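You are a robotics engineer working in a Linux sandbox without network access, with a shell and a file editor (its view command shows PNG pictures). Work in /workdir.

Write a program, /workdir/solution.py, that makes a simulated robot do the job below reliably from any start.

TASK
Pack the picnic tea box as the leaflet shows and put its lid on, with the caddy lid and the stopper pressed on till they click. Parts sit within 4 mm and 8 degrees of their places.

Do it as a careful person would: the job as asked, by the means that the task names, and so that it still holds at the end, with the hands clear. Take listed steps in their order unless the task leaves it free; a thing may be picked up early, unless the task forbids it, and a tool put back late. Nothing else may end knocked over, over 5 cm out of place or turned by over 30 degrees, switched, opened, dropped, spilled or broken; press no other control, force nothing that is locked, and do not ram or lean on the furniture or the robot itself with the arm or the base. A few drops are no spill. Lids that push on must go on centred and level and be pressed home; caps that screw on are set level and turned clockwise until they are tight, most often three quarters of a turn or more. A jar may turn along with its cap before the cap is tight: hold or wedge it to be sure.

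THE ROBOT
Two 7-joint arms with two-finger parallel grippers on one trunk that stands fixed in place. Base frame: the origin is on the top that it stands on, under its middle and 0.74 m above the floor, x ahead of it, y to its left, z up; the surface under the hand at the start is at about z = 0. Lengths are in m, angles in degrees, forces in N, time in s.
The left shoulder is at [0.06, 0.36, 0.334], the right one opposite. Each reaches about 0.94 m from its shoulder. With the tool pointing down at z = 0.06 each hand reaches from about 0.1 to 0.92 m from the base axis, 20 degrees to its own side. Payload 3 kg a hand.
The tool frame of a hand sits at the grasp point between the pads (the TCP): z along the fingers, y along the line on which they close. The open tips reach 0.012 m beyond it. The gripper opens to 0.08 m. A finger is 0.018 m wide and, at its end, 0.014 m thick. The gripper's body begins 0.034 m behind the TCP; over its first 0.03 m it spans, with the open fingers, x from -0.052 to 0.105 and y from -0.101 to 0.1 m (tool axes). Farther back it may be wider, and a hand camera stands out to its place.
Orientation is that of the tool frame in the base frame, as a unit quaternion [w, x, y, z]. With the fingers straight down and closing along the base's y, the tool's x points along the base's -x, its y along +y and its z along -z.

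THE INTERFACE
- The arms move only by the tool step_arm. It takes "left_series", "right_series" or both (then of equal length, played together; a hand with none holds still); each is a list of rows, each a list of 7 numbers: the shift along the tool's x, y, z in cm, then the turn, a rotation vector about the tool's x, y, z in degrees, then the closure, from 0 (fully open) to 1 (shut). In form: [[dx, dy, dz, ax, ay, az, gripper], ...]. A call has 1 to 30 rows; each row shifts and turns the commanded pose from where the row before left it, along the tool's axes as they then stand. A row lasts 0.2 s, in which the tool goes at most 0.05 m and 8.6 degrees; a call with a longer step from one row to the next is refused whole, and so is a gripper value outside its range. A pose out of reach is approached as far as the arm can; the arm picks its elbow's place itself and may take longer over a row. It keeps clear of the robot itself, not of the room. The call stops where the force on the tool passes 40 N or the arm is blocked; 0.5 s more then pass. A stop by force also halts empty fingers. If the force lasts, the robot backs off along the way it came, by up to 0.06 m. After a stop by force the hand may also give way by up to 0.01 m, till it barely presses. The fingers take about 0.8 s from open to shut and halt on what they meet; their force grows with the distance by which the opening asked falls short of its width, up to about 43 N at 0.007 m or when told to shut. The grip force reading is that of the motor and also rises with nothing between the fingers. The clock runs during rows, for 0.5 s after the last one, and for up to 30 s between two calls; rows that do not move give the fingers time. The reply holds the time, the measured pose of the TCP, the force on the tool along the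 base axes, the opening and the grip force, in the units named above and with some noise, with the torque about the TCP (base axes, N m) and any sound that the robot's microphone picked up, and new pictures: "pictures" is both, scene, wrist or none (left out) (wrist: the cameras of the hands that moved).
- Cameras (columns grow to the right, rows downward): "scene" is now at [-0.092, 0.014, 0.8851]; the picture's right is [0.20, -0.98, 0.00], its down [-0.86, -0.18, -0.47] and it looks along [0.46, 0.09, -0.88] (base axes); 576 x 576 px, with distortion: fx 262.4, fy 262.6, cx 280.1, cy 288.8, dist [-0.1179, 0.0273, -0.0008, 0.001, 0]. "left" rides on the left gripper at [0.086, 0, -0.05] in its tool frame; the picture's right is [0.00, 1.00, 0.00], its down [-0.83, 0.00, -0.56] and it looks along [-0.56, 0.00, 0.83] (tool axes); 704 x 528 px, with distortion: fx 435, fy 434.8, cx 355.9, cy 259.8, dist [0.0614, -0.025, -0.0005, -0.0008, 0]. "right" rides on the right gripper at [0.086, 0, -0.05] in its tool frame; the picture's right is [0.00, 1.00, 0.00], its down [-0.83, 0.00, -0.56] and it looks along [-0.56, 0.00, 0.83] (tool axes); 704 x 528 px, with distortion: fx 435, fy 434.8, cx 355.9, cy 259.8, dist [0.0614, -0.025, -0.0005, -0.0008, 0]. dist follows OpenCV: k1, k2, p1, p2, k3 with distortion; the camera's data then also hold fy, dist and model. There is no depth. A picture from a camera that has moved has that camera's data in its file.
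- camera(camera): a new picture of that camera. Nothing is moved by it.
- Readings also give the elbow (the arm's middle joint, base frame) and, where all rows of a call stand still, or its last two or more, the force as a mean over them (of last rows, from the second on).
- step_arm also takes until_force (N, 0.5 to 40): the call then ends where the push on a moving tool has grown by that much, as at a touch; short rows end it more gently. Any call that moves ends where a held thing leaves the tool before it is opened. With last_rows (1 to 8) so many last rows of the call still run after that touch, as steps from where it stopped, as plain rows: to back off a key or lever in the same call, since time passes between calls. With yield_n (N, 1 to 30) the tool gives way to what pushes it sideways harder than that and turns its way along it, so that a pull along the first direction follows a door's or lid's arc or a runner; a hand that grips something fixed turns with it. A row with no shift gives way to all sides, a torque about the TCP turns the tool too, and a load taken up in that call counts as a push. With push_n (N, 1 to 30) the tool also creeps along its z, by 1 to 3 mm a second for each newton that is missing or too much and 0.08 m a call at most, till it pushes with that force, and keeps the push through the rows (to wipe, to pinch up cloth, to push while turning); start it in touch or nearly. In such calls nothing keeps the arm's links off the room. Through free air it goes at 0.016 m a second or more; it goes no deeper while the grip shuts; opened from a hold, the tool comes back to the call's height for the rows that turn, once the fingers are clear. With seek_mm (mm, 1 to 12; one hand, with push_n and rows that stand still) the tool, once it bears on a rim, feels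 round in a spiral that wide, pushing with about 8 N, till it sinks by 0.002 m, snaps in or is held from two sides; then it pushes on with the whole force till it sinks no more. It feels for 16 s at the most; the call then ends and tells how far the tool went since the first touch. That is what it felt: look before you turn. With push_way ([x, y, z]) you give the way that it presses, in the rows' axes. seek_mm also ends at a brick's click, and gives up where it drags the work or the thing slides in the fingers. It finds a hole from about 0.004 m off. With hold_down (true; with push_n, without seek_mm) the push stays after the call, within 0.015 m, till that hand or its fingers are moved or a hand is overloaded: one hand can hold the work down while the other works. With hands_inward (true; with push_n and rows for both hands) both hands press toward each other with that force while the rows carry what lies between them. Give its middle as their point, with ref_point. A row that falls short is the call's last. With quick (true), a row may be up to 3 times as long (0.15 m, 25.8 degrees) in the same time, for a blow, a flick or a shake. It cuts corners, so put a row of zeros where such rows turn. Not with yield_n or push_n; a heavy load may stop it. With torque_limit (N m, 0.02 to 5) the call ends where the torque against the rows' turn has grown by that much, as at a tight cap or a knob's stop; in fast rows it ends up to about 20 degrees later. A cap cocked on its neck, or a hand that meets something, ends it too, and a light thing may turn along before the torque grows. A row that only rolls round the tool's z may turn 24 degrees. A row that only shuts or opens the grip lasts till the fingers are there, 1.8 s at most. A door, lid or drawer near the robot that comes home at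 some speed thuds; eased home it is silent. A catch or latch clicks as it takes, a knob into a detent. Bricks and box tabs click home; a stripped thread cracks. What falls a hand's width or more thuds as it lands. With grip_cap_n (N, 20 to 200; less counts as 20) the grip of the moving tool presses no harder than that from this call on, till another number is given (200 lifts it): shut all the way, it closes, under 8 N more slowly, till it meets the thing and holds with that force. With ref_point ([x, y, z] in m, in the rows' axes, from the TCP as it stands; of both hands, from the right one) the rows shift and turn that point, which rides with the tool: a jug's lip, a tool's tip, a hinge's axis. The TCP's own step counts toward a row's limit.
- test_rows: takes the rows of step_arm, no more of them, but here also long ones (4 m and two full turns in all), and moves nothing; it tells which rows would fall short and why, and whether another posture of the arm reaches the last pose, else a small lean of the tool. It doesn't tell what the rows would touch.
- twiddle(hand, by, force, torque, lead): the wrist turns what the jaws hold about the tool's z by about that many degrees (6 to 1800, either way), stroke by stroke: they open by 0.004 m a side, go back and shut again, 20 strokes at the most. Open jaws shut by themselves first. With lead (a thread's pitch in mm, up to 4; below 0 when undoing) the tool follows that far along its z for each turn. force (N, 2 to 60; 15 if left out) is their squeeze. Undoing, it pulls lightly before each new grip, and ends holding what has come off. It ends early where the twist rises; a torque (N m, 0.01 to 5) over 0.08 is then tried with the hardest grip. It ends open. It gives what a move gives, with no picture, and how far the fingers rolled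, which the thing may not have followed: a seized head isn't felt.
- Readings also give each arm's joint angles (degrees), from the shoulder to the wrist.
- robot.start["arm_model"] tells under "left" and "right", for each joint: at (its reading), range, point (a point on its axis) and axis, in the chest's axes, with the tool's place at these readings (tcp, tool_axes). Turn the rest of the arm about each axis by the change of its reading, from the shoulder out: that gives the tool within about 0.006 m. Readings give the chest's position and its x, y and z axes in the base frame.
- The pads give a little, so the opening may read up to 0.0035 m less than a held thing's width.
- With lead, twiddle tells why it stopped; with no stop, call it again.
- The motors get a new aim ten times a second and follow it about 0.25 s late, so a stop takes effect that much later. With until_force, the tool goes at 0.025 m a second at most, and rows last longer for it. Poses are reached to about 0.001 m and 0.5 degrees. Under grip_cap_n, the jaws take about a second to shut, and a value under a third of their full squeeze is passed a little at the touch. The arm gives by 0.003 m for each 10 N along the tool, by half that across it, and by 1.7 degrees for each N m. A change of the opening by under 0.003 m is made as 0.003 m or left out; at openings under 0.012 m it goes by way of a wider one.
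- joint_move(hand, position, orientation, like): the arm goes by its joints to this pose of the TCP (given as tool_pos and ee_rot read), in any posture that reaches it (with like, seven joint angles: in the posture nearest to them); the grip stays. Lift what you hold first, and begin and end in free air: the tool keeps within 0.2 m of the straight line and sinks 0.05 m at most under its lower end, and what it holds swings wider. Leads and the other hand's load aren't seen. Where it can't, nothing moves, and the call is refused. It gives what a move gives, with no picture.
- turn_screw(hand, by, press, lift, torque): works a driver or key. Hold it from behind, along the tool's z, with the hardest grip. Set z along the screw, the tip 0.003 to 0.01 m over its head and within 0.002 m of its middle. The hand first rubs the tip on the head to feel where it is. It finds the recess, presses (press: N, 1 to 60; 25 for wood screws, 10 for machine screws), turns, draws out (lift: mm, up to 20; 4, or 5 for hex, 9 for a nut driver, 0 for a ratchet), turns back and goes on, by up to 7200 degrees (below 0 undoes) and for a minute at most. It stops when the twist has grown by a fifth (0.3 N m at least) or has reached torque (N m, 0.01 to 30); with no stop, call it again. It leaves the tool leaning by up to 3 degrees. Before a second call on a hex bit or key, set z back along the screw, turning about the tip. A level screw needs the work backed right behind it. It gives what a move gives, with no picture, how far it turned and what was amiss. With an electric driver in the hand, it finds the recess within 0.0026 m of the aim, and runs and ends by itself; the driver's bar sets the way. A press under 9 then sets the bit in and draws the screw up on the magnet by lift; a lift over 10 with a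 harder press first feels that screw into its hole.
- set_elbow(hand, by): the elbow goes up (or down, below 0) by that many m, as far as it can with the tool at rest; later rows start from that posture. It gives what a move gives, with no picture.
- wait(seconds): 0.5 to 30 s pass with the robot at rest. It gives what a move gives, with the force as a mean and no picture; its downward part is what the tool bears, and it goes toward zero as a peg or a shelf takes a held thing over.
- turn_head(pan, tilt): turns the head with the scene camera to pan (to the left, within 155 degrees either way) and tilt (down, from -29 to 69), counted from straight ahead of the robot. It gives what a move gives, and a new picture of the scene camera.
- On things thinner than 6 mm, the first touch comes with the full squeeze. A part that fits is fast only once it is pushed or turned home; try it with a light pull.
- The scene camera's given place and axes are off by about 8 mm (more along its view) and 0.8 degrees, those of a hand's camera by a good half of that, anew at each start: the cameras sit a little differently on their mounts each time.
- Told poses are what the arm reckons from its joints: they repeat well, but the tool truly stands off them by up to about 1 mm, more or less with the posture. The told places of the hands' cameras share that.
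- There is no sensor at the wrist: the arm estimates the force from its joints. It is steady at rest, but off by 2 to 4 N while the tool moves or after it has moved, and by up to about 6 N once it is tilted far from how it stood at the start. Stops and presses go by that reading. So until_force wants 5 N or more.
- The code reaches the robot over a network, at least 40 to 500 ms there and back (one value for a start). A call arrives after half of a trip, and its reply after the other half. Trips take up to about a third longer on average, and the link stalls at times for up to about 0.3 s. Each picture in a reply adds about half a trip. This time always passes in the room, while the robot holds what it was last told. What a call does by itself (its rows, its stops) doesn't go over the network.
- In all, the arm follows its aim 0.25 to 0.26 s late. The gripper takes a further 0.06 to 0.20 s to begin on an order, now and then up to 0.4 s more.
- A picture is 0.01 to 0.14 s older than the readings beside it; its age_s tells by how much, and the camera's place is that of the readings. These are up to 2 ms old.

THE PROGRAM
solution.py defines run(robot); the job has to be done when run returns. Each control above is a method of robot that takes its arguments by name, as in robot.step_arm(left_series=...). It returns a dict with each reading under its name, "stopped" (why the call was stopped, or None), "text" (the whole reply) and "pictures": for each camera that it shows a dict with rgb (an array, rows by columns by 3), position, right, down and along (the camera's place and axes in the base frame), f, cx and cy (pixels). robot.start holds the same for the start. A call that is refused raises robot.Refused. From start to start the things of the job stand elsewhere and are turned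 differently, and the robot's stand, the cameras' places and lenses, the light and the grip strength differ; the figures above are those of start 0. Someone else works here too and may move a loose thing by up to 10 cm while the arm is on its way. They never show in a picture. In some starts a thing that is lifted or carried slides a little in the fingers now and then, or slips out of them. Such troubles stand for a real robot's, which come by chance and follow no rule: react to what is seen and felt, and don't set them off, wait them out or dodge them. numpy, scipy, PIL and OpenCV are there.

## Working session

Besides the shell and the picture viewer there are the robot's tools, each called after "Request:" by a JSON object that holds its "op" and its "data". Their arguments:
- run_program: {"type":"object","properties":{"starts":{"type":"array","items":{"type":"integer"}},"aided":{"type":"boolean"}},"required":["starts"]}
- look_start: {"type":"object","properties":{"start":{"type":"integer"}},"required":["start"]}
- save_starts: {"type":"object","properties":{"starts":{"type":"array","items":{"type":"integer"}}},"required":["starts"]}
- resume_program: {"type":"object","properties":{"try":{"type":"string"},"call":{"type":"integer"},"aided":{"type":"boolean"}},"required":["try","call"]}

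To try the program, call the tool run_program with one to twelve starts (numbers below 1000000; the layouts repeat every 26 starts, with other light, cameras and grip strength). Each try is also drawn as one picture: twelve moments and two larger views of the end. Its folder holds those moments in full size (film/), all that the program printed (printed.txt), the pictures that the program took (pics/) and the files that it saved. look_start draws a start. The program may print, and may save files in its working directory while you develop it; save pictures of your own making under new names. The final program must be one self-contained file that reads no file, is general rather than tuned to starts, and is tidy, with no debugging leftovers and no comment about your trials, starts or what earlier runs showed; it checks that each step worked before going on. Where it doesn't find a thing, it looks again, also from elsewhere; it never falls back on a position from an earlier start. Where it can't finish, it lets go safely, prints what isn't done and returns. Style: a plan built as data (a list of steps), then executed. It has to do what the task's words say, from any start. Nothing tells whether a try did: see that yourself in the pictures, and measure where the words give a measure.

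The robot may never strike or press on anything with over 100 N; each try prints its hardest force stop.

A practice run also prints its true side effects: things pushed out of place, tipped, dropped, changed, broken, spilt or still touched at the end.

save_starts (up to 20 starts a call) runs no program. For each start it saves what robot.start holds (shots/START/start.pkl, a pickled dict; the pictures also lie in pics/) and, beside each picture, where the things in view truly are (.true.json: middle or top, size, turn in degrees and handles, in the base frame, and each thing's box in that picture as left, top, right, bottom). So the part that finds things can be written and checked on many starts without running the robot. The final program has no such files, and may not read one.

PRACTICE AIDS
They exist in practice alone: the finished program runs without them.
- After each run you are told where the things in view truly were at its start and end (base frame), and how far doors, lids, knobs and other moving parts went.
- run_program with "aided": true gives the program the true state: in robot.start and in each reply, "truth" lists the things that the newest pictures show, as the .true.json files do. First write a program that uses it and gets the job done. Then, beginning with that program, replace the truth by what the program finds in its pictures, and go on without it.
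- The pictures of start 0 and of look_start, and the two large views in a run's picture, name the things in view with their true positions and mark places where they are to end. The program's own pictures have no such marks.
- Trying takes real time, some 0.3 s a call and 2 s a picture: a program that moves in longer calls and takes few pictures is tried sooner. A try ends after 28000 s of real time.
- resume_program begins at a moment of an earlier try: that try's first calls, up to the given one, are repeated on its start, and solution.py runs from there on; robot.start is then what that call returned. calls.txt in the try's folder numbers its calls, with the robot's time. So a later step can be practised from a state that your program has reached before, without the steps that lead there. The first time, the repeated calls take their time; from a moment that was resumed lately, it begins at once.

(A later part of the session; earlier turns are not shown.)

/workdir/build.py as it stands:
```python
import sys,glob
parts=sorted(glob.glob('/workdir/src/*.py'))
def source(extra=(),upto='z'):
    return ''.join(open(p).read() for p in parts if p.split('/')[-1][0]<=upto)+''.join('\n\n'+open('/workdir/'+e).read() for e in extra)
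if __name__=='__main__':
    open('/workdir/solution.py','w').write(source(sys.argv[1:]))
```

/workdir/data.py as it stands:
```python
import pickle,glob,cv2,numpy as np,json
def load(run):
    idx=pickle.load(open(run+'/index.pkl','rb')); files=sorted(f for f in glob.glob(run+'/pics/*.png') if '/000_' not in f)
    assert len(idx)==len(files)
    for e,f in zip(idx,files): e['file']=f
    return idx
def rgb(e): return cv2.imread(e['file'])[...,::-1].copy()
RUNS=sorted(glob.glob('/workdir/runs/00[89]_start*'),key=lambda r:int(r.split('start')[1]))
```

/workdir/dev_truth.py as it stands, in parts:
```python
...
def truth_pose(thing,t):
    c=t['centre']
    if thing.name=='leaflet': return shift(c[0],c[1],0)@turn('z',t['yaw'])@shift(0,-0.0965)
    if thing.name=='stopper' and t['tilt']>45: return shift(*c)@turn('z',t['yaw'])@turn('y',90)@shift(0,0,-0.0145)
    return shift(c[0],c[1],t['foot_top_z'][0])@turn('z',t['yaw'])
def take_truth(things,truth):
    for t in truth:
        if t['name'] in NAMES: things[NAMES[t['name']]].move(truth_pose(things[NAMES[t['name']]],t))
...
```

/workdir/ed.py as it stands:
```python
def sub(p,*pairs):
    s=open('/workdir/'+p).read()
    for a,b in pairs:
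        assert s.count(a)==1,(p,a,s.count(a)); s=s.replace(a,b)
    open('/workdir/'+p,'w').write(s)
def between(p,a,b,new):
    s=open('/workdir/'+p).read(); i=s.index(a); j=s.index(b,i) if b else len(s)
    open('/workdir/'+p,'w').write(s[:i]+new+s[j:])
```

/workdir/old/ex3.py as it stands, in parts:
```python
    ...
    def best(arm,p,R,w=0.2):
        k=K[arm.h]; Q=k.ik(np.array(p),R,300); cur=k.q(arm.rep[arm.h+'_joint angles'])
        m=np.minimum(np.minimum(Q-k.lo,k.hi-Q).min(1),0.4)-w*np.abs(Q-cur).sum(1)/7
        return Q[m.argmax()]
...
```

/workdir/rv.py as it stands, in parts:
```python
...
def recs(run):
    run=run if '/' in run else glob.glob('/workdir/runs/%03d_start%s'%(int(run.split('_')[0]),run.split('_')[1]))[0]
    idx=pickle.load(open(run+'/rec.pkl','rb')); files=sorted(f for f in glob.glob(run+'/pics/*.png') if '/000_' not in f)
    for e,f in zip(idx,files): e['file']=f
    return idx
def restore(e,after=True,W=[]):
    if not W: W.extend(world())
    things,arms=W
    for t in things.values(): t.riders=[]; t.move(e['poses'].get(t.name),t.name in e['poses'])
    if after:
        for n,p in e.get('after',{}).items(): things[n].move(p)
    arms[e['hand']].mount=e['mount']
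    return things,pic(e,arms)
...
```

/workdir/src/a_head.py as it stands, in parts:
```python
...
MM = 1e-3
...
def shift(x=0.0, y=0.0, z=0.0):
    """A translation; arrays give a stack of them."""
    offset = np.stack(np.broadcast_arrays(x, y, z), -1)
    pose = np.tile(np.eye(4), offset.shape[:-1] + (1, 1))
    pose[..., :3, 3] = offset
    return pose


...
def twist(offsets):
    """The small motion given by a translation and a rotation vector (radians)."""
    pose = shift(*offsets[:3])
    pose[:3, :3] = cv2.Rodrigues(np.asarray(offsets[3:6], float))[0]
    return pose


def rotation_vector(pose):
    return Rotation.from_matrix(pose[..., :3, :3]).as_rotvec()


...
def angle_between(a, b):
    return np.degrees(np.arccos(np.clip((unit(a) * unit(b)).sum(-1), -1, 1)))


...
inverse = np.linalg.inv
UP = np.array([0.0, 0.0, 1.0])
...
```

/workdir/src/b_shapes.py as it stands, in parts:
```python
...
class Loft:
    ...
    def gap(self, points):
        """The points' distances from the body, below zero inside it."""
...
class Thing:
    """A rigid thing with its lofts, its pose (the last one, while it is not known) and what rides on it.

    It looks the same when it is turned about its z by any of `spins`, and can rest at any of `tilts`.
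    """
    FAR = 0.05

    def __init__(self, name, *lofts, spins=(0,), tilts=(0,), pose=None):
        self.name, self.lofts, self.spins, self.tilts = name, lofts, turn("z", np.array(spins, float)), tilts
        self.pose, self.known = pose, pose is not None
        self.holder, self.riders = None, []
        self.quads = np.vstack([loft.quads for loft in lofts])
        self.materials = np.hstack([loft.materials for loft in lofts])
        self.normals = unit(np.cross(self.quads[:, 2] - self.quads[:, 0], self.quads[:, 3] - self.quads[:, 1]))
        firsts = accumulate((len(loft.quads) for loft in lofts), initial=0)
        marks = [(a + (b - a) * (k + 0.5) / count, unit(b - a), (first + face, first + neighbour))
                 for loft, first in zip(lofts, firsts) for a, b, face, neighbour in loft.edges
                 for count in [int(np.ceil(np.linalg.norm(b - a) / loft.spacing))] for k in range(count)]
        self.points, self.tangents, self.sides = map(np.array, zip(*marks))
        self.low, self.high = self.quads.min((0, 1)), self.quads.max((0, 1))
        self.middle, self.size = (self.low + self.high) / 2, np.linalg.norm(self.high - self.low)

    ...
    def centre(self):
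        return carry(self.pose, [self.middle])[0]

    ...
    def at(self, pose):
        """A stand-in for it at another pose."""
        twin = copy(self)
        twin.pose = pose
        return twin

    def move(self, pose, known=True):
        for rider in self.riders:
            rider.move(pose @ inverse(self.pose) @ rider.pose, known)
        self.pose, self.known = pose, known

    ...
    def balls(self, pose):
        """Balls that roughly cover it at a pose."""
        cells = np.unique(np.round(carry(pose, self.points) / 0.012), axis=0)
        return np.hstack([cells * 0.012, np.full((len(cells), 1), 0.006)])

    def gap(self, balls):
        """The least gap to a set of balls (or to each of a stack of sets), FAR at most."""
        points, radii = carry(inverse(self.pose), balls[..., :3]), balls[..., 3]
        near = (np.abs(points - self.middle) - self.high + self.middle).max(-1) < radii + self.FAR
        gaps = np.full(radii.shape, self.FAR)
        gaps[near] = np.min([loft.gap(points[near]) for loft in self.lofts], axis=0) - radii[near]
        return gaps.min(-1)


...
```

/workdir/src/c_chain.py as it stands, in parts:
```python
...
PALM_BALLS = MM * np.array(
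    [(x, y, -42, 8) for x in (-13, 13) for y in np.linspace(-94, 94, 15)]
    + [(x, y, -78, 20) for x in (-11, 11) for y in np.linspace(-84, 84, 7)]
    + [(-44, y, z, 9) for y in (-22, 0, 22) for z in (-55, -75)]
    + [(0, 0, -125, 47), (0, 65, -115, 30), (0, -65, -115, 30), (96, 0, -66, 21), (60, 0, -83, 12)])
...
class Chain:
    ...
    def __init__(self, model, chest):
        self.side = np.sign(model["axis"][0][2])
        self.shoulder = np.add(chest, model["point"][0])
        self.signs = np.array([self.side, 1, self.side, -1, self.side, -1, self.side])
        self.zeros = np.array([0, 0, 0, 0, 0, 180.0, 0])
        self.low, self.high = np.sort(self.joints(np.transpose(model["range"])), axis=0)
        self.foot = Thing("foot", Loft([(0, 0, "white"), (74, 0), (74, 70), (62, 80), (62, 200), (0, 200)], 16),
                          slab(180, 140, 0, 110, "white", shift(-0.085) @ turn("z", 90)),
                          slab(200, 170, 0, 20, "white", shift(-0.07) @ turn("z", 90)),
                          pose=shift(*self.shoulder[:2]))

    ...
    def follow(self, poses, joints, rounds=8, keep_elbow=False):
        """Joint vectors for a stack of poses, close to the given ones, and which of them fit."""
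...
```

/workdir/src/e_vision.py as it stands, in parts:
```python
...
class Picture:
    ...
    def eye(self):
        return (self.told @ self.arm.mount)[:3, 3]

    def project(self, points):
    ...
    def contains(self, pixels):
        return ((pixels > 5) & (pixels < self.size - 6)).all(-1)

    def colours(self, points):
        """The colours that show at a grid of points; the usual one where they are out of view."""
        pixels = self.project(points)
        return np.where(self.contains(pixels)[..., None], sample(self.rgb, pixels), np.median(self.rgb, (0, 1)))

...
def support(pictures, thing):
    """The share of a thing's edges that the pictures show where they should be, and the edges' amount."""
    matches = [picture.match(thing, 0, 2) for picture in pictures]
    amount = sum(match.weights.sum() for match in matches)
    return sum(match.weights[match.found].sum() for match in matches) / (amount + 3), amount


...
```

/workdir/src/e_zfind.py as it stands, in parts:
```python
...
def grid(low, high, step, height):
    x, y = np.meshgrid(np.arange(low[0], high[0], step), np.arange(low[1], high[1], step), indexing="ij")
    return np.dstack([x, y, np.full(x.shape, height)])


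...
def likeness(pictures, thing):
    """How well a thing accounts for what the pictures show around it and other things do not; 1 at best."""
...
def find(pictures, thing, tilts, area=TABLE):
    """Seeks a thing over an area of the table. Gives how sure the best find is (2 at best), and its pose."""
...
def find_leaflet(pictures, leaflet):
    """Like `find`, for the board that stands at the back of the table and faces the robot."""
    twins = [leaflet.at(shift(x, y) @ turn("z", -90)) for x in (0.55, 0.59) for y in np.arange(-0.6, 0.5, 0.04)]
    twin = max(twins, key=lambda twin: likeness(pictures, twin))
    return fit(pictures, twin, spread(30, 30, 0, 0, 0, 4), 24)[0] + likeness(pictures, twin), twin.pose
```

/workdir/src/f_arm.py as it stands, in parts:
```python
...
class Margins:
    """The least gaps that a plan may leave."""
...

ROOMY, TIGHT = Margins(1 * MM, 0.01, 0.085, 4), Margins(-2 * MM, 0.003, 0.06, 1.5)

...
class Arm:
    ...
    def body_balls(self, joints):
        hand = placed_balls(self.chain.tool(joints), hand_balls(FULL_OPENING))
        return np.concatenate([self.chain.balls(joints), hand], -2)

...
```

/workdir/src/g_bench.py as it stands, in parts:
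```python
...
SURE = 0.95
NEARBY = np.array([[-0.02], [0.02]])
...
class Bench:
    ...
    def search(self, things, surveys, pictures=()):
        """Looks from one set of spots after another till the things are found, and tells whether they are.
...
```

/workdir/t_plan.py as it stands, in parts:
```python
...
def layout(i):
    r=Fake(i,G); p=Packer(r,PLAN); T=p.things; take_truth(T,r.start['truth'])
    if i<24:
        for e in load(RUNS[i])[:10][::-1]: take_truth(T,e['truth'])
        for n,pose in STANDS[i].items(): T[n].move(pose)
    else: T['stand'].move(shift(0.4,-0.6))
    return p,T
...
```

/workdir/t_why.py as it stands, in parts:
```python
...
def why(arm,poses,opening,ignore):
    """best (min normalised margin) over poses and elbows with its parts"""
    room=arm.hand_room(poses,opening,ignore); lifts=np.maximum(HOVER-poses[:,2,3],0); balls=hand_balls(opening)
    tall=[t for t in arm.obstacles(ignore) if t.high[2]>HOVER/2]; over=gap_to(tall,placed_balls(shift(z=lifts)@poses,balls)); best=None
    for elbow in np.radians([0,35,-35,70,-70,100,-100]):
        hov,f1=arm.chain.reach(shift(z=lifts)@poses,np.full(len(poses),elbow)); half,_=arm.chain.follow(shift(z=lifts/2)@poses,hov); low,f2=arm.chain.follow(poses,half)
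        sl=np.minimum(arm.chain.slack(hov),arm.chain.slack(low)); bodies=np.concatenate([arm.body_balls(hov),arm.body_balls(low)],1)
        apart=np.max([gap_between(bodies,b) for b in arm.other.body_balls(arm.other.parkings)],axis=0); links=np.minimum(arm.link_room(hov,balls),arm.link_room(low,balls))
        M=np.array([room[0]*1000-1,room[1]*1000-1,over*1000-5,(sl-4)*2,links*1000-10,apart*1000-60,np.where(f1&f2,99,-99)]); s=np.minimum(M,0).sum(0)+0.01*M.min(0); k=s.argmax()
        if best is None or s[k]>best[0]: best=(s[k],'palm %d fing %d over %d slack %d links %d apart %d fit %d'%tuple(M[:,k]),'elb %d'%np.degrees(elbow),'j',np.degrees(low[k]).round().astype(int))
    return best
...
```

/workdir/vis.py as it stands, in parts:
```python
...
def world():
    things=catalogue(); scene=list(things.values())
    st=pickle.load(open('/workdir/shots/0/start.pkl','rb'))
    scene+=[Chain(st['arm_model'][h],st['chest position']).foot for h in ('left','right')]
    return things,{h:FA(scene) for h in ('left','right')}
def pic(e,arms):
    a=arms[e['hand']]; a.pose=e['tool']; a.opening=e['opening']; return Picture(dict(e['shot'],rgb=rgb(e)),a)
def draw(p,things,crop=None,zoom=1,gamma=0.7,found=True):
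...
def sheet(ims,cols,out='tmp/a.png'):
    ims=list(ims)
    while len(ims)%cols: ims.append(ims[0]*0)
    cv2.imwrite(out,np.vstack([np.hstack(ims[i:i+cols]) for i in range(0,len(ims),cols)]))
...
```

```bash
cd /workdir && cat > t_tmp.py <<'EOF'
from t_plan import *
import collections,re
R=pickle.load(open('runs/014_start14/probe.pkl','rb'))
p,T=layout(14); left,right=p.arms; Thing.FAR=0.3
D=[]
for r in R:
    m=re.search(r'\(row (\d+): the arm would meet the (\w+)[^;]*; short by ([\d.]+) m',r['text'])
    if not m or int(m.group(1))<2: continue
    k=int(m.group(1))-1; pose=r['poses'][k-1].copy(); pose[:3,3]=(r['poses'][k-1]+r['poses'][k])[:3,3]/2
    q=r['left'][None]; way=inverse(r['start'])@pose; off=np.r_[way[:3,3],rotation_vector(way)]
    for s in np.linspace(0.1,1,10): q,f=left.chain.follow((r['start']@twist(off*s))[None],q)
    q=q[0]; body=left.body_balls(q); ob=right.body_balls(r['right'])
    d=np.linalg.norm(body[:,None,:3]-ob[None,:,:3],axis=2)-body[:,3:]-ob[None,:,3]; i,j=np.unravel_index(d.argmin(),d.shape)
    fg=np.array([right.chain.foot.gap(b[None]) for b in body])
    D.append((m.group(2),r['parking'],r['z'],r['lean'],r['yaw'],d.min()*1000,i,j,fg.min()*1000,fg.argmin(),q,r['right']))
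pickle.dump(D,open('tmp/selfcol.pkl','wb'))
nl=len(left.chain.balls(q)); print('links',nl,'palm',len(PALM_BALLS))
for kind in ('other','robot'):
    A=np.array([d[1:10] for d in D if d[0]==kind]); print(kind,len(A),'apart pct',np.percentile(A[:,4],[0,10,50,90,100]),'foot',np.percentile(A[:,7],[0,10,50,90,100]))
    for a in A[::5]: print('  ',a.round(1))
EOF
OMP_NUM_THREADS=1 python t_tmp.py
```

```text
links 27 palm 55
other 133 apart pct [-5.84  2.14  9.39 25.05 77.44] foot [  8.04  26.29  41.74  80.52 124.03]
   [  0.    0.2 -45.  -75.    8.2  27.    0.   26.3  42. ]
   [  0.    0.2 -30.  -15.   10.   79.    4.   54.   42. ]
   [  0.    0.2 -15.  -15.    8.3  79.    5.   59.   42. ]
   [  0.    0.2   0.  -45.   15.5  79.    5.   45.4  42. ]
   [  0.    0.2  15.  -75.   18.2  79.    5.   45.4  27. ]
   [   0.     0.2   30.  -105.    18.7   26.     5.    76.2   57. ]
   [   0.     0.    45.  -105.    54.6   23.     0.    51.    79. ]
   [  0.    0.2 -45.  135.    6.8  78.    5.   30.3  56. ]
   [  0.    0.2 -30.  165.    4.8  63.    5.   33.8  82. ]
   [  0.    0.2 -15.  165.   13.6  63.    5.   63.4  82. ]
   [  0.    0.2   0.  165.   13.   78.    5.   63.5  41. ]
   [ 0.   0.2 30.  75.   2.6 80.   5.  39.8 83. ]
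   [  0.    0.2  45.  105.    8.2  56.    0.   26.3  41. ]
   [  1.    0.2 -45.  -45.   13.   64.    1.   26.7  42. ]
   [  1.    0.2 -30.  -15.    8.7  26.    3.   43.4  42. ]
   [   1.     0.2    0.  -165.    -1.6   25.     7.    50.2   75. ]
   [  1.    0.    0.  -15.   56.1  26.    0.   22.8  80. ]
   [   1.     0.    15.  -105.    52.3   25.     0.    27.8   57. ]
   [  1.    0.2  15.  -15.   15.9  80.    1.   42.   87. ]
   [   1.     0.2   30.  -105.    25.7   25.     6.    71.1   57. ]
   [   1.     0.2   45.  -135.    14.    25.     6.   124.    77. ]
   [  1.    0.2 -45.   75.   54.8  25.    5.   94.5  70. ]
   [  1.    0.2 -30.  135.    4.5  41.    0.   27.3  84. ]
   [  1.    0.2 -15.  165.   16.   63.    5.   28.   82. ]
   [  1.    0.2   0.  165.   17.2  78.    4.   46.2  41. ]
   [ 1.   0.2 30.  75.  11.7 56.   1.  25.5 83. ]
   [  1.    0.2  45.  105.    9.4  56.    1.   34.7  41. ]
robot 125 apart pct [  3.12  24.35  72.82  97.39 109.38] foot [ 7.38 18.03 25.59 33.34 38.79]
   [   0.     0.   -45.  -105.   108.3   72.     0.    20.    86. ]
   [   0.     0.   -30.  -135.    94.9   72.     0.    32.8   71. ]
   [   0.     0.   -15.  -165.    82.4   77.     0.    28.5   75. ]
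   [  0.    0.  -15.  -15.   44.5  25.    0.   22.4  64. ]
   [  0.    0.    0.  -45.   72.8  79.    0.   25.5  42. ]
   [  0.    0.   15.  -75.   71.2  25.    5.   29.3  57. ]
   [   0.     0.    30.  -105.    37.1   25.     5.    31.1   57. ]
   [   0.     0.    45.  -135.    19.8   25.     0.    15.3   25. ]
   [  0.    0.  -30.   75.   42.1  25.    5.   38.3  70. ]
   [  0.    0.  -15.   75.   42.9  25.    5.   34.4  70. ]
   [ 0.   0.   0.  75.  70.6 25.   5.  33.2 70. ]
   [  0.    0.   15.  105.   78.9  78.    0.   22.4  56. ]
   [  0.    0.   30.  135.   76.7  78.    0.   24.   63. ]
   [  0.    0.   45.  165.   61.2  25.    0.   37.3  78. ]
   [   1.     0.   -30.  -165.    95.5   76.     0.    33.5   75. ]
   [  1.    0.  -30.  -15.   31.1  25.    1.   24.6  64. ]
   [  1.    0.  -15.  -45.   72.9  79.    0.   29.1  64. ]
   [  1.    0.    0.  -75.   72.5  79.    0.   25.2  27. ]
   [   1.     0.    30.  -105.    49.    25.     0.    31.1   57. ]
   [   1.     0.    45.  -135.    19.8   25.     0.    15.3   25. ]
   [  1.    0.  -30.  105.   77.4  78.    0.   24.6  70. ]
   [  1.    0.  -15.  105.   73.1  78.    0.   29.3  70. ]
   [  1.    0.    0.  105.   72.5  78.    0.   25.2  56. ]
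   [  1.    0.   15.  135.   72.9  78.    0.   29.1  63. ]
   [  1.    0.   30.  165.   44.6  25.    1.   38.8  63. ]
```

```bash
cd /workdir && cat > e1.py <<'EOF'
from ed import *
sub('src/b_shapes.py',
('''and can rest at any of `tilts`.
''','''and can rest at any of `tilts`.
    Gaps to it count from `berth` outside it.
'''),
('tilts=(0,), pose=None):','tilts=(0,), pose=None, berth=0.0):'),
('self.pose, self.known = pose, pose is not None','self.pose, self.known, self.berth = pose, pose is not None, berth'),
('balls[..., :3]), balls[..., 3]\n','balls[..., :3]), balls[..., 3] + self.berth\n'))
sub('src/c_chain.py',('pose=shift(*self.shoulder[:2]))','pose=shift(*self.shoulder[:2]), berth=0.03)'))
sub('src/f_arm.py',('Margins(1 * MM, 0.01, 0.085, 4), Margins(-2 * MM, 0.003, 0.06, 1.5)','Margins(1 * MM, 0.01, 0.06, 4), Margins(-2 * MM, 0.003, 0.025, 1.5)'))
sub('t_why.py',('apart*1000-60','apart*1000-25'))
EOF
python e1.py; OMP_NUM_THREADS=1 python t_why.py caddy-lid:14 & OMP_NUM_THREADS=1 python t_plan.py 14 16 1 2; wait
```

```text
caddy-lid:14 [ 0.19 -0.29  0.01] -19.0 box [ 0.35 -0.19  0.05] -9.0 leaflet [ 0.59 -0.25  0.  ]
   l palm -2 fing 9 over 17 slack 79 links 31 apart 21 fit 99 elb 0 j [ -74   45   -7 -109  -30  169   60] lean 19 0.0 0.0
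   l palm -5 fing 8 over 16 slack 73 links 37 apart 24 fit 99 elb 0 j [ -72   45  -10 -109  -41  172   72] lean 24 0.0 0.0
   l palm -6 fing 8 over 16 slack 55 links 18 apart 2 fit 99 elb -70 j [ -27   66  -49 -105   76  157  170] lean 23 0.0 0.0
   r palm -14 fing 21 over 29 slack -4 links 19 apart 396 fit 99 elb 35 j [ -21   16   34 -172  -12  147 -163] lean 38 0.0 0.0
   r palm -19 fing 0 over 8 slack 0 links 25 apart 457 fit 99 elb 0 j [  -4   25    3 -162   35  126   -3] lean 59 0.0 0.0
   r palm -21 fing 11 over 19 slack 4 links 0 apart 456 fit 99 elb 0 j [  13   20    2 -164   19  132   -1] lean 52 0.0 0.0
14  | l2 | r10 | TIGHT l20 | r0 | r0 | MOVE0r45 r0 | MOVE90r30 MOVE90r0 r24 | r0 | l0 | r0 | l0 45
16  | r2 | l10 | r0 | r0 | l20 | r10 | l24 | r10 | r0 | r0 | l45 26
 1  | l2 | r0 | r0 | l0 | l0 | l0 | r24 | r10 | l0 | r0 | TIGHT r52 18
 2  | r2 | r0 | l0 | r0 | l0 | l0 | TIGHT MOVE90l10 l24 | l0 | l0 | r0 | r24 34
```

```bash
cd /workdir && cat t_find.py; grep -n "accept\|SETBACK\|picture" runs/013_start11/log.txt | sed -n 1,60p | cut -c1-150
```

```text
from vis import *
cal=pickle.load(open('tmp/cal.pkl','rb')); out={}
for i in range(int(sys.argv[1]),24,int(sys.argv[2])):
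    r=RUNS[i]; idx=load(r); things,arms=world(); T,_=world()
    for e in idx[:10][::-1]: take_truth(T,e['truth'])
    ps=[pic(e,arms) for e in idx if e['tag']=='survey']; t=time.time()
    s,things['leaflet'].pose=find_leaflet(ps,things['leaflet']); line='%2d L%.2f/%2.0f'%(i,s,1000*np.linalg.norm(things['leaflet'].centre-T['leaflet'].centre))
    s,P=max((find([p],things['box'],[0]) for p in ps),key=itemgetter(0)); line+=' B%.2f/%2.0f/%d'%(s,1000*np.linalg.norm((P-T['box'].pose)[:3,3]),angle_between(P[:3,0],T['box'].pose[:3,0]))
    things['box'].pose=T['box'].pose
    for h in arms: arms[h].mount=cal[r,h][0]
    s,things['leaflet'].pose=find_leaflet(ps,things['leaflet']); line+=' L%.2f/%2.0f'%(s,1000*np.linalg.norm(things['leaflet'].centre-T['leaflet'].centre))
    for n,th in things.items():
        if th.pose is not None: continue
        s,th.pose=find(ps,th,th.tilts[:1]); line+=' %s%.2f/%.0f'%(n[:3],s,1000*np.linalg.norm(th.centre-T[n].centre) if T[n].pose is not None and th.pose is not None else -1)
    out[i]={n:things[n].pose for n in ('stand','stopper')}; print(line,round(time.time()-t),flush=True)
pickle.dump(out,open('tmp/stands%s.pkl'%sys.argv[1],'wb'))
8:9 picture r
10:12 picture r
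15:18 picture l
17:21 picture l
18:   accept leaflet 1.20 err [-27.    8.   -0.4] tilt 0.0/0 dyaw -1.8 (old)
19:   accept box 1.51 err [-3.4  3.   0. ] tilt 0.0/0 dyaw -0.0
21:24 picture l
23:27 picture l
25:30 picture l
34:39 picture r
36:42 picture r
38:45 picture r
40:   accept leaflet 1.76 err [-27.    1.   -0.4] tilt 0.0/0 dyaw 0.0
41:   accept lid 1.71 err [-0.1 -0.1 -0.2] tilt 0.0/0 dyaw 0.3
42:   accept tray 1.72 err [-0.   0.3  0. ] tilt 0.0/0 dyaw 0.1
43:   accept bowl 0.83 err [ 5.6 -8.3  0.3] tilt 0.0/0
44:   accept scoop case 1.58 err [-0.2  0.7 -0.4] tilt 0.0/0 dyaw 0.3
45:   accept stand 1.80 
46:   accept caddy 1.72 err [0.7 0.8 0. ] tilt 0.0/0
47:   accept caddy lid 1.74 err [ 1.3 -0.1  0.4] tilt 0.0/0
48:   accept flask 1.60 err [0.5 0.4 0.1] tilt 0.0/0
49:   accept whisk 1.23 err [-0.1  0.7  0.3] tilt 0.0/0 (old)
50:   accept tube 1.37 err [ 0.2 -0.2  0.2] tilt 0.0/0
51:   accept stopper 1.53 err [-0.   0.6 -0.5] tilt 90.0/90
57:52 picture l
59:55 picture l
67:64 picture r
69:67 picture r
71:70 picture r
73:73 picture r
74:   accept bowl 1.43 err [1.  0.4 0.3] tilt 0.0/0
80:80 picture l
81:   accept bowl 0.66 err [  4.8 -16.1   0.3] tilt 0.0/0
88:88 picture r
89:   accept bowl 1.53 err [-0.   0.9  0.3] tilt 0.0/0
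96:96 picture l
97:   accept bowl 0.70 err [  4.5 -14.8   0.3] tilt 0.0/0
103:103 picture r
105:106 picture r
110:112 picture l
112:115 picture l
113:   accept bowl 1.46 err [0.9 0.1 0.3] tilt 0.0/0
115:118 picture l
116:   accept bowl 0.81 err [  5.6 -12.8   0.3] tilt 0.0/0
120:123 picture l
122:126 picture l
130:135 picture r
132:138 picture r
134:141 picture r
136:144 picture r
137:   accept bowl 0.87 err [ 4.9 -6.7  0.3] tilt 0.0/0
138:!!! SETBACK Setback('the bowl is nowhere to be seen')
141:148 picture r
142:   accept bowl 1.53 err [ 0.2 -0.1  0.3] tilt 0.0/0
149:156 picture l
150:   accept bowl 0.68 err [  2.  -14.    0.3] tilt 0.0/0
156:163 picture r
158:166 picture r
163:172 picture l
165:175 picture l
```

```bash
cd /workdir && cat > t_tmp.py <<'EOF'
from rv import *
R=recs('13_11'); E={e['n']:e for e in R}
ims=[]
for n in (80,96,118,156):
    e=E[n]; things,p=restore(e,False); b=things['bowl']; t=[t for t in e['truth'] if 'bowl' in t['name']][0]
    b.known=False
    s,P=find([p],b,b.tilts,np.array(t['centre'][:2])+NEARBY); b.move(P)
    tw=b.at(truth_pose(b,t))
    print(n,s,(b.centre-t['centre'])*1000,'at truth',support([p],tw),likeness([p],tw),p.eye,b.centre)
    ims.append(draw(p,[b]))
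sheet(ims,2)
EOF
OMP_NUM_THREADS=1 python t_tmp.py
```

```text
80 1.484939584316379 [ 1.15 -0.15  0.25] at truth (np.float64(0.7635548135186823), np.float64(161.8720222272288)) 0.5420265567826797 [ 0.26 -0.06  0.27] [ 0.2  -0.17  0.03]
96 1.4683422690557504 [0.93 0.1  0.25] at truth (np.float64(0.9062045396181946), np.float64(163.50600704356782)) 0.5447933556509903 [ 0.25 -0.06  0.27] [ 0.2  -0.17  0.03]
118 1.4930029919866077 [ 0.83 -0.07  0.25] at truth (np.float64(0.8650324236941015), np.float64(164.56967279895554)) 0.5852930193137511 [ 0.21 -0.04  0.27] [ 0.2  -0.17  0.03]
156 1.4654036450116736 [ 1.08 -0.04  0.25] at truth (np.float64(0.8144274005400938), np.float64(163.9036780405825)) 0.5426429818252643 [ 0.25 -0.06  0.27] [ 0.2  -0.17  0.03]
```

View /workdir/tmp/a.png

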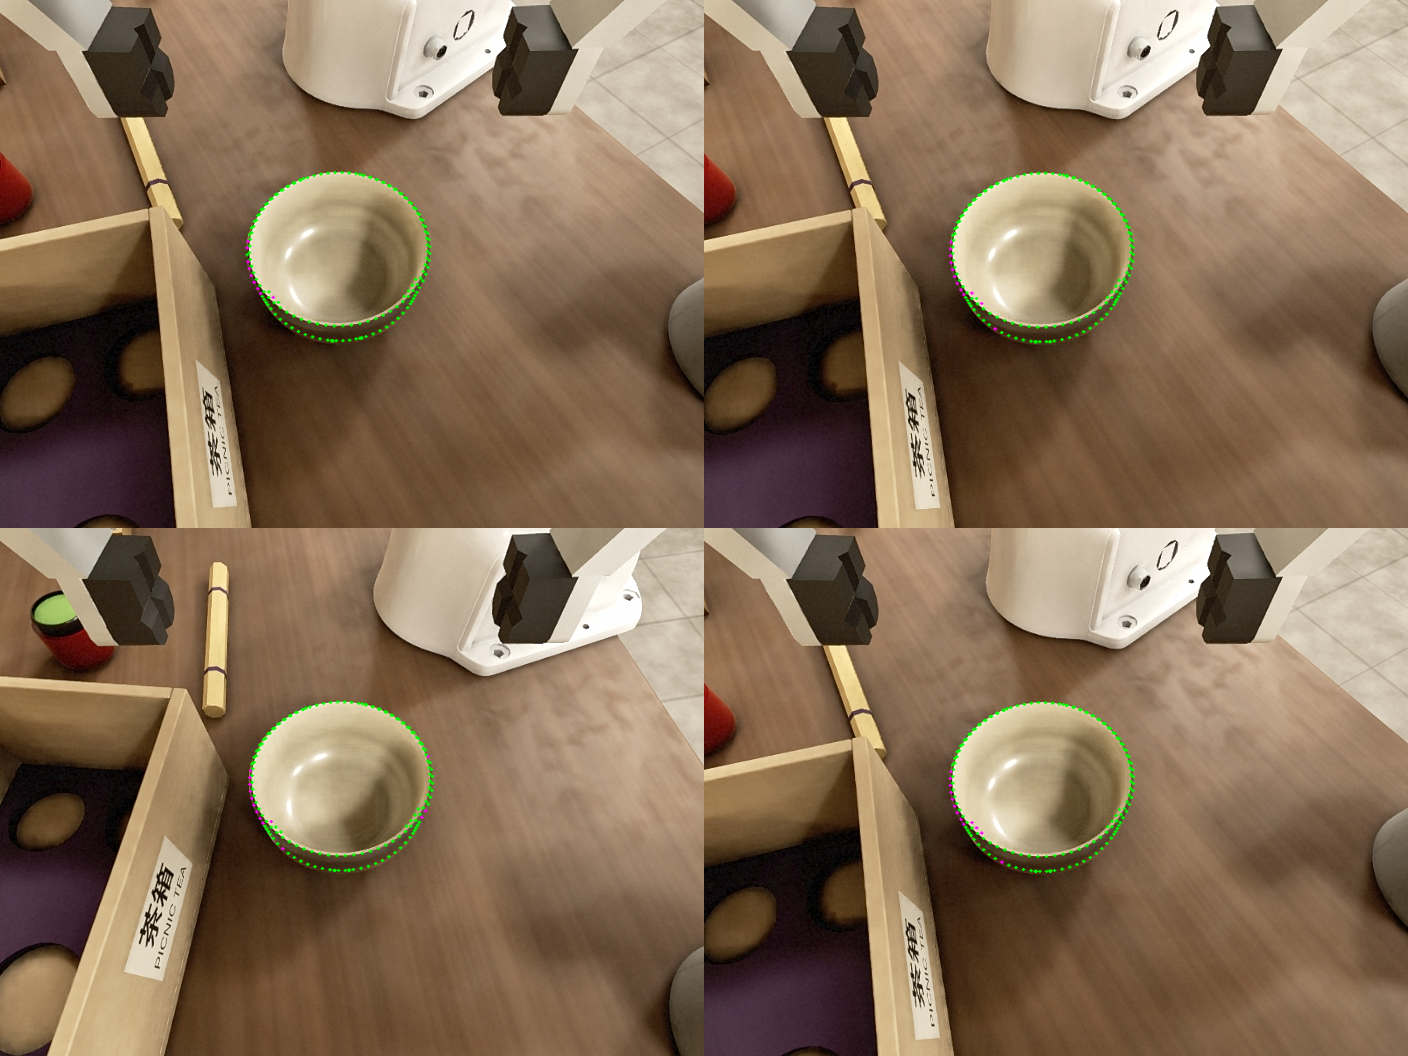

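```bash
cd /workdir && cat > t_find.py <<'EOF'
from vis import *
cal=pickle.load(open('tmp/cal.pkl','rb')); out={}
for i in range(int(sys.argv[1]),24,int(sys.argv[2])):
    r=RUNS[i]; idx=load(r); things,arms=world(); T,_=world()
    for e in idx[:10][::-1]: take_truth(T,e['truth'])
    ps=[pic(e,arms) for e in idx if e['tag']=='survey']; t=time.time()
    s,P=find_leaflet(ps,things['leaflet']); things['leaflet'].move(P); line='%2d L%.2f'%(i,s)
    s,P=max((find([p],things['box'],[0]) for p in ps),key=itemgetter(0)); line+=' B%.2f/%2.0f/%d'%(s,1000*np.linalg.norm((P-T['box'].pose)[:3,3]),angle_between(P[:3,0],T['box'].pose[:3,0]))
    things['box'].move(T['box'].pose)
    for h in arms: arms[h].mount=cal[r,h][0]
    s,P=find_leaflet(ps,things['leaflet']); things['leaflet'].move(P); line+=' L%.2f'%(s)
    for n,th in things.items():
        if th.known: continue
        s,P=find(ps,th,th.tilts[:1]); th.move(P,s>SURE); line+=' %s%.2f/%.0f'%(n[:3],s,1000*np.linalg.norm(th.centre-T[n].centre) if T[n].pose is not None and th.pose is not None else -1)
    # best false find, with the true one in place
    line+=' FALSE'
    for n in ('caddy','caddy lid','flask','whisk','tube','stopper','scoop case','bowl'):
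        th=things[n].at(None); th.name='ghost'; s,P=find(ps,th,th.tilts)
        if s>0.7: line+=' %s%.2f%s'%(n[:7],s,(P[:2,3]*1000).round().astype(int))
    print(line,round(time.time()-t),flush=True)
EOF
(OMP_NUM_THREADS=1 timeout 570 python t_find.py 0 2 > tmp/fa.txt 2>&1 &  OMP_NUM_THREADS=1 timeout 570 python t_find.py 1 2 > tmp/fb.txt 2>&1; wait; cat tmp/fa.txt tmp/fb.txt | sort -n)
```

```text
 0 L1.35 B1.61/ 5/0 L1.71 lid1.74/1 tra1.66/0 bow1.47/1 sco1.76/1 sta1.78/-1 cad1.58/1 cad1.76/0 fla1.43/1 whi1.45/1 tub1.37/1 sto1.40/1 FALSE tube1.08[ 222 -705] stopper1.12[ 677 -772] scoop c0.87[ 646 -776] bowl0.87[307 -82] 150
 1 L1.78 B1.64/ 5/0 L1.69 lid1.62/5 tra1.40/4 bow1.44/0 sco1.65/1 sta1.79/-1 cad1.72/2 cad1.56/1 fla1.44/1 whi1.18/0 tub1.39/2 sto1.49/1 FALSE tube0.95[ 312 -570] stopper1.23[207 598] scoop c1.08[ 345 -777] bowl0.93[ 197 -183] 156
 2 L1.52 B1.65/ 2/0 L1.72 lid1.88/0 tra1.71/1 bow1.50/0 sco1.35/1 sta1.77/-1 cad1.75/0 cad1.63/1 fla1.57/1 whi1.15/0 tub1.58/1 sto1.81/1 FALSE tube0.94[220 151] stopper1.18[ 686 -674] scoop c0.87[ 610 -676] bowl0.86[ 80 140] 139
 3 L1.15 B1.50/ 7/0 L1.52 lid1.82/1 tra1.62/1 bow1.40/1 sco1.72/1 sta1.82/-1 cad1.79/2 cad1.32/1 fla1.42/1 whi1.46/1 tub1.53/1 sto1.77/1 FALSE whisk0.86[ 377 -442] tube0.86[ 230 -283] stopper1.28[216 600] scoop c1.07[ 347 -777] bowl0.72[ 421 -263] 147
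 4 L1.37 B1.67/ 3/0 L1.74 lid1.80/1 tra1.71/1 bow1.35/1 sco1.71/1 sta1.76/-1 cad1.79/1 cad1.70/1 fla1.44/1 whi1.34/2 tub1.67/1 sto1.76/1 FALSE tube1.20[  91 -138] stopper1.38[ 646 -765] scoop c1.24[ 701 -768] bowl0.92[221 -55] 149
 5 L1.26 B1.59/ 4/0 L1.71 lid1.55/1 tra1.60/1 bow1.37/1 sco1.68/1 sta1.79/-1 cad1.81/1 cad1.60/1 fla1.68/0 whi1.41/1 tub1.25/1 sto1.61/1 FALSE whisk0.73[ 386 -654] tube1.06[ 325 -290] stopper1.12[113 651] scoop c1.27[ 649 -503] bowl0.81[ 266 -324] 139
```

```bash
cd /workdir && cat > t_tmp.py <<'EOF'
from vis import *
cal=pickle.load(open('tmp/cal.pkl','rb')); ims=[]
for i,n,xy in [(0,'stopper',(677,-772)),(1,'stopper',(207,598)),(4,'stopper',(646,-765)),(4,'tube',(91,-138)),(0,'tube',(222,-705)),(5,'scoop case',(649,-503))]:
    r=RUNS[i]; idx=load(r); things,arms=world()
    for e in idx[:10][::-1]: take_truth(things,e['truth'])
    for h in arms: arms[h].mount=cal[r,h][0]
    ps=[pic(e,arms) for e in idx if e['tag']=='survey']
    th=things[n].at(None); th.name='ghost'; s,P=find(ps,th,th.tilts,np.array(xy)*MM+2*NEARBY); th.pose=P
    p=max(ps,key=lambda p:support([p],th)[1]); print(i,n,s,support(ps,th),likeness(ps,th),th.centre,'tilt',angle_between(P[:3,2],UP),'leaflet',things['leaflet'].centre)
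    ims.append(draw(p,[th]))
sheet(ims,2)
EOF
OMP_NUM_THREADS=1 python t_tmp.py
```

```text
0 stopper 1.1515545408143197 (np.float64(0.6915490139844842), np.float64(57.421095992456344)) 0.4600055268298356 [ 0.66 -0.78  0.01] tilt 90.0 leaflet [0.62 0.06 0.13]
1 stopper 1.2308200480623315 (np.float64(0.726165468381114), np.float64(84.7155084593965)) 0.5046545796812174 [0.22 0.59 0.01] tilt 90.0 leaflet [ 0.65 -0.18  0.13]
4 stopper 1.4731925735734044 (np.float64(0.7196074174302668), np.float64(46.47127520815582)) 0.7535851561431377 [ 0.66 -0.77  0.01] tilt 90.0 leaflet [0.66 0.05 0.13]
4 tube 1.006139952601796 (np.float64(0.8850824798094049), np.float64(148.81347797918937)) 0.12105747279239118 [ 0.09 -0.14  0.03] tilt 0.0 leaflet [0.66 0.05 0.13]
0 tube 1.2838456374838842 (np.float64(0.6725152986751186), np.float64(77.86525129584452)) 0.6113303388087655 [ 0.2  -0.73  0.03] tilt 180.0 leaflet [0.62 0.06 0.13]
5 scoop case 0.2501618091508353 (np.float64(0.078917181903999), np.float64(2.6980391549002123)) 0.17124462724683628 [ 0.68 -0.51  0.01] tilt 0.0 leaflet [ 0.64 -0.3   0.13]
```

View /workdir/tmp/a.png

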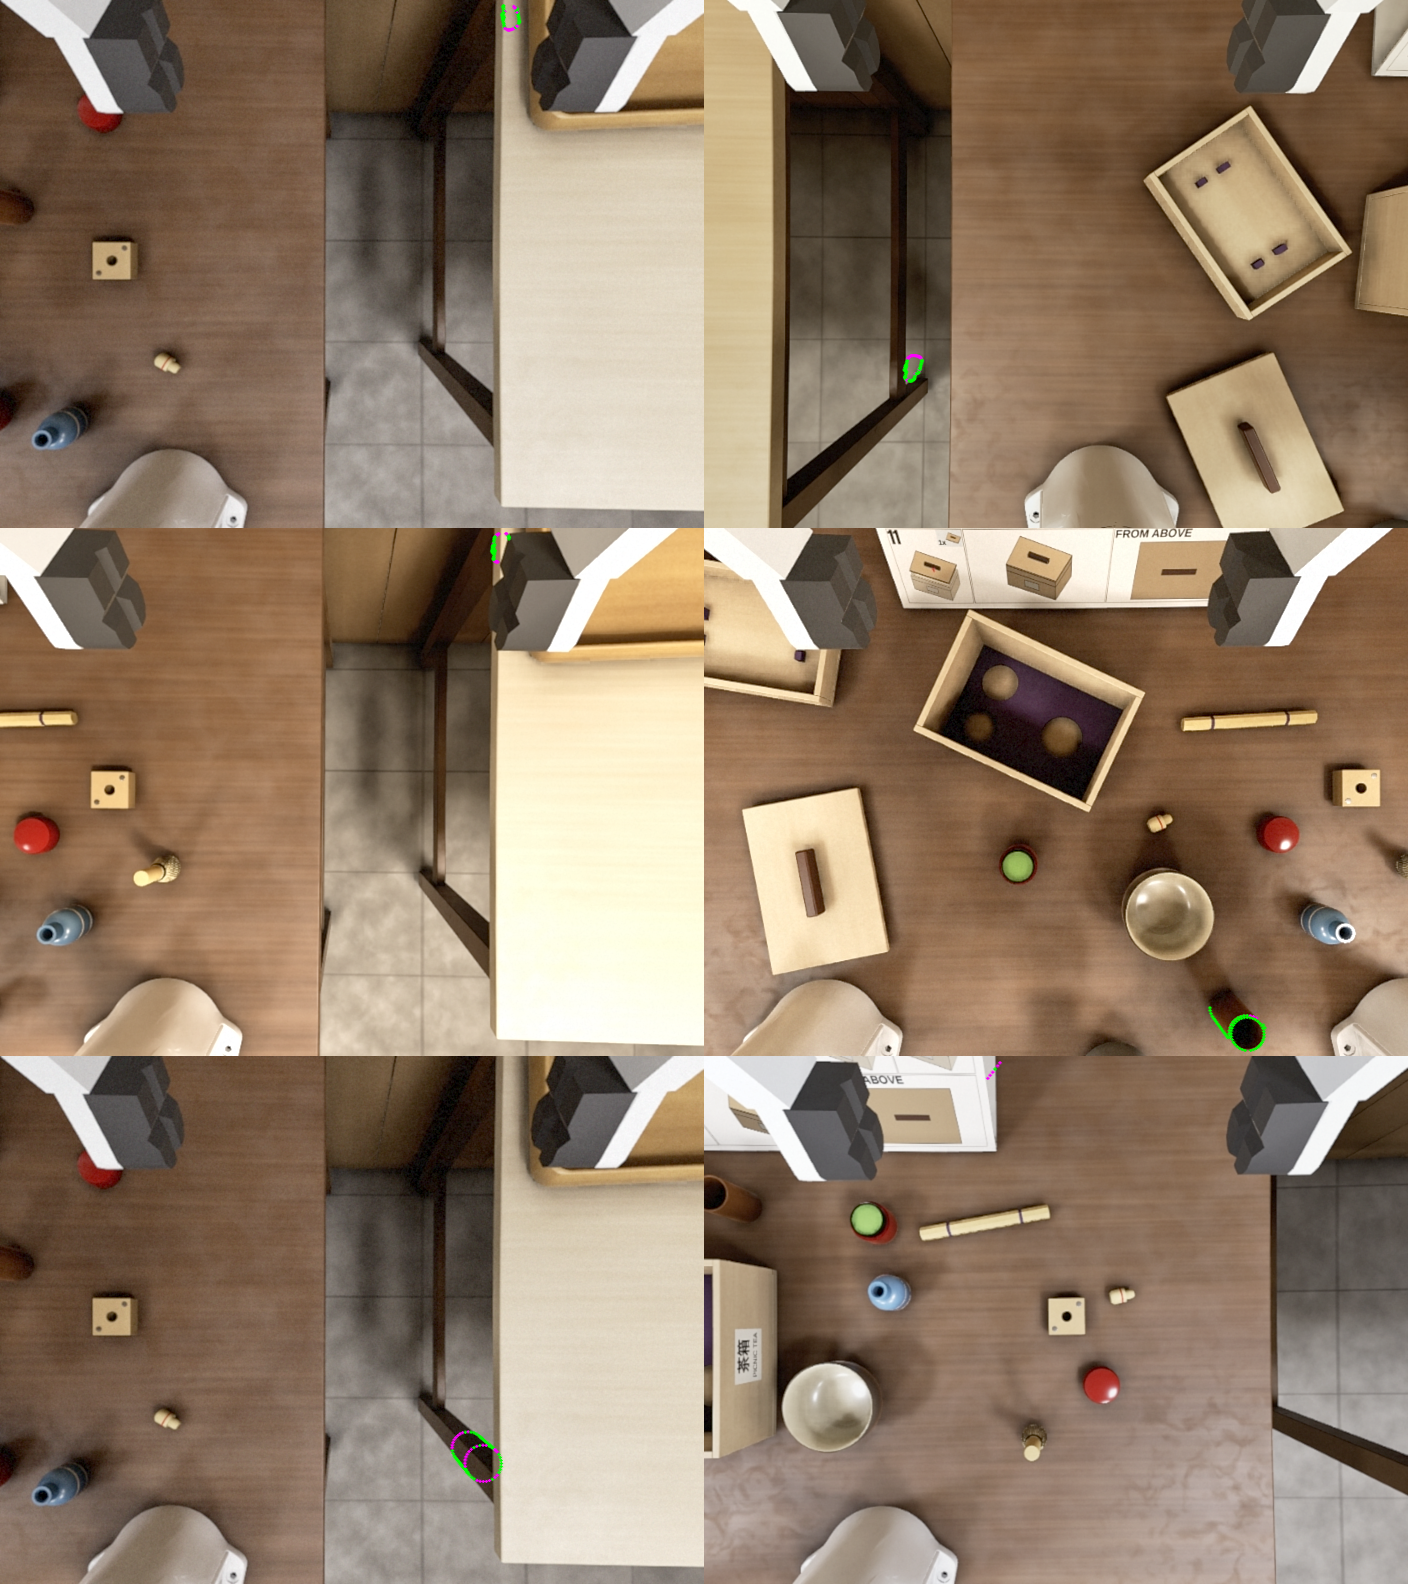

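```bash
cd /workdir && cat > t_tmp.py <<'EOF'
from vis import *
cal=pickle.load(open('tmp/cal.pkl','rb')); ims=[]
for i in range(24):
    r=RUNS[i]; idx=load(r); things,arms=world()
    for e in idx[:10][::-1]: take_truth(things,e['truth'])
    for h in arms: arms[h].mount=cal[r,h][0]
    ps=[pic(e,arms) for e in idx if e['tag']=='survey']
    pts=grid((-0.02,-1.0),(0.8,0.85),0.004,0.0); best=np.full(pts.shape[:2],9.); im=np.zeros(pts.shape)
    for p in ps:
        d=np.linalg.norm(pts[...,:2]-p.eye[:2],axis=2)+9*~p.contains(p.project(pts)); m=d<best; best[m]=d[m]; im[m]=p.colours(pts)[m]
    im=(255*(im/255)**0.7).astype(np.uint8)[::-1,::-1,::-1].copy(); ly=things['leaflet'].centre[1]
    for y in (min(ly-0.56,-0.55),max(ly+0.56,0.55)):
        c=int((0.85-y)/0.004); cv2.line(im,(c,0),(c,30),(0,255,0)); cv2.line(im,(c,170),(c,210),(0,255,0))
    cv2.putText(im,'%d %.2f'%(i,ly),(200,200),0,0.5,(0,255,255)); ims.append(im)
sheet(ims,3)
EOF
OMP_NUM_THREADS=1 python t_tmp.py
```

```text
(no output)
```

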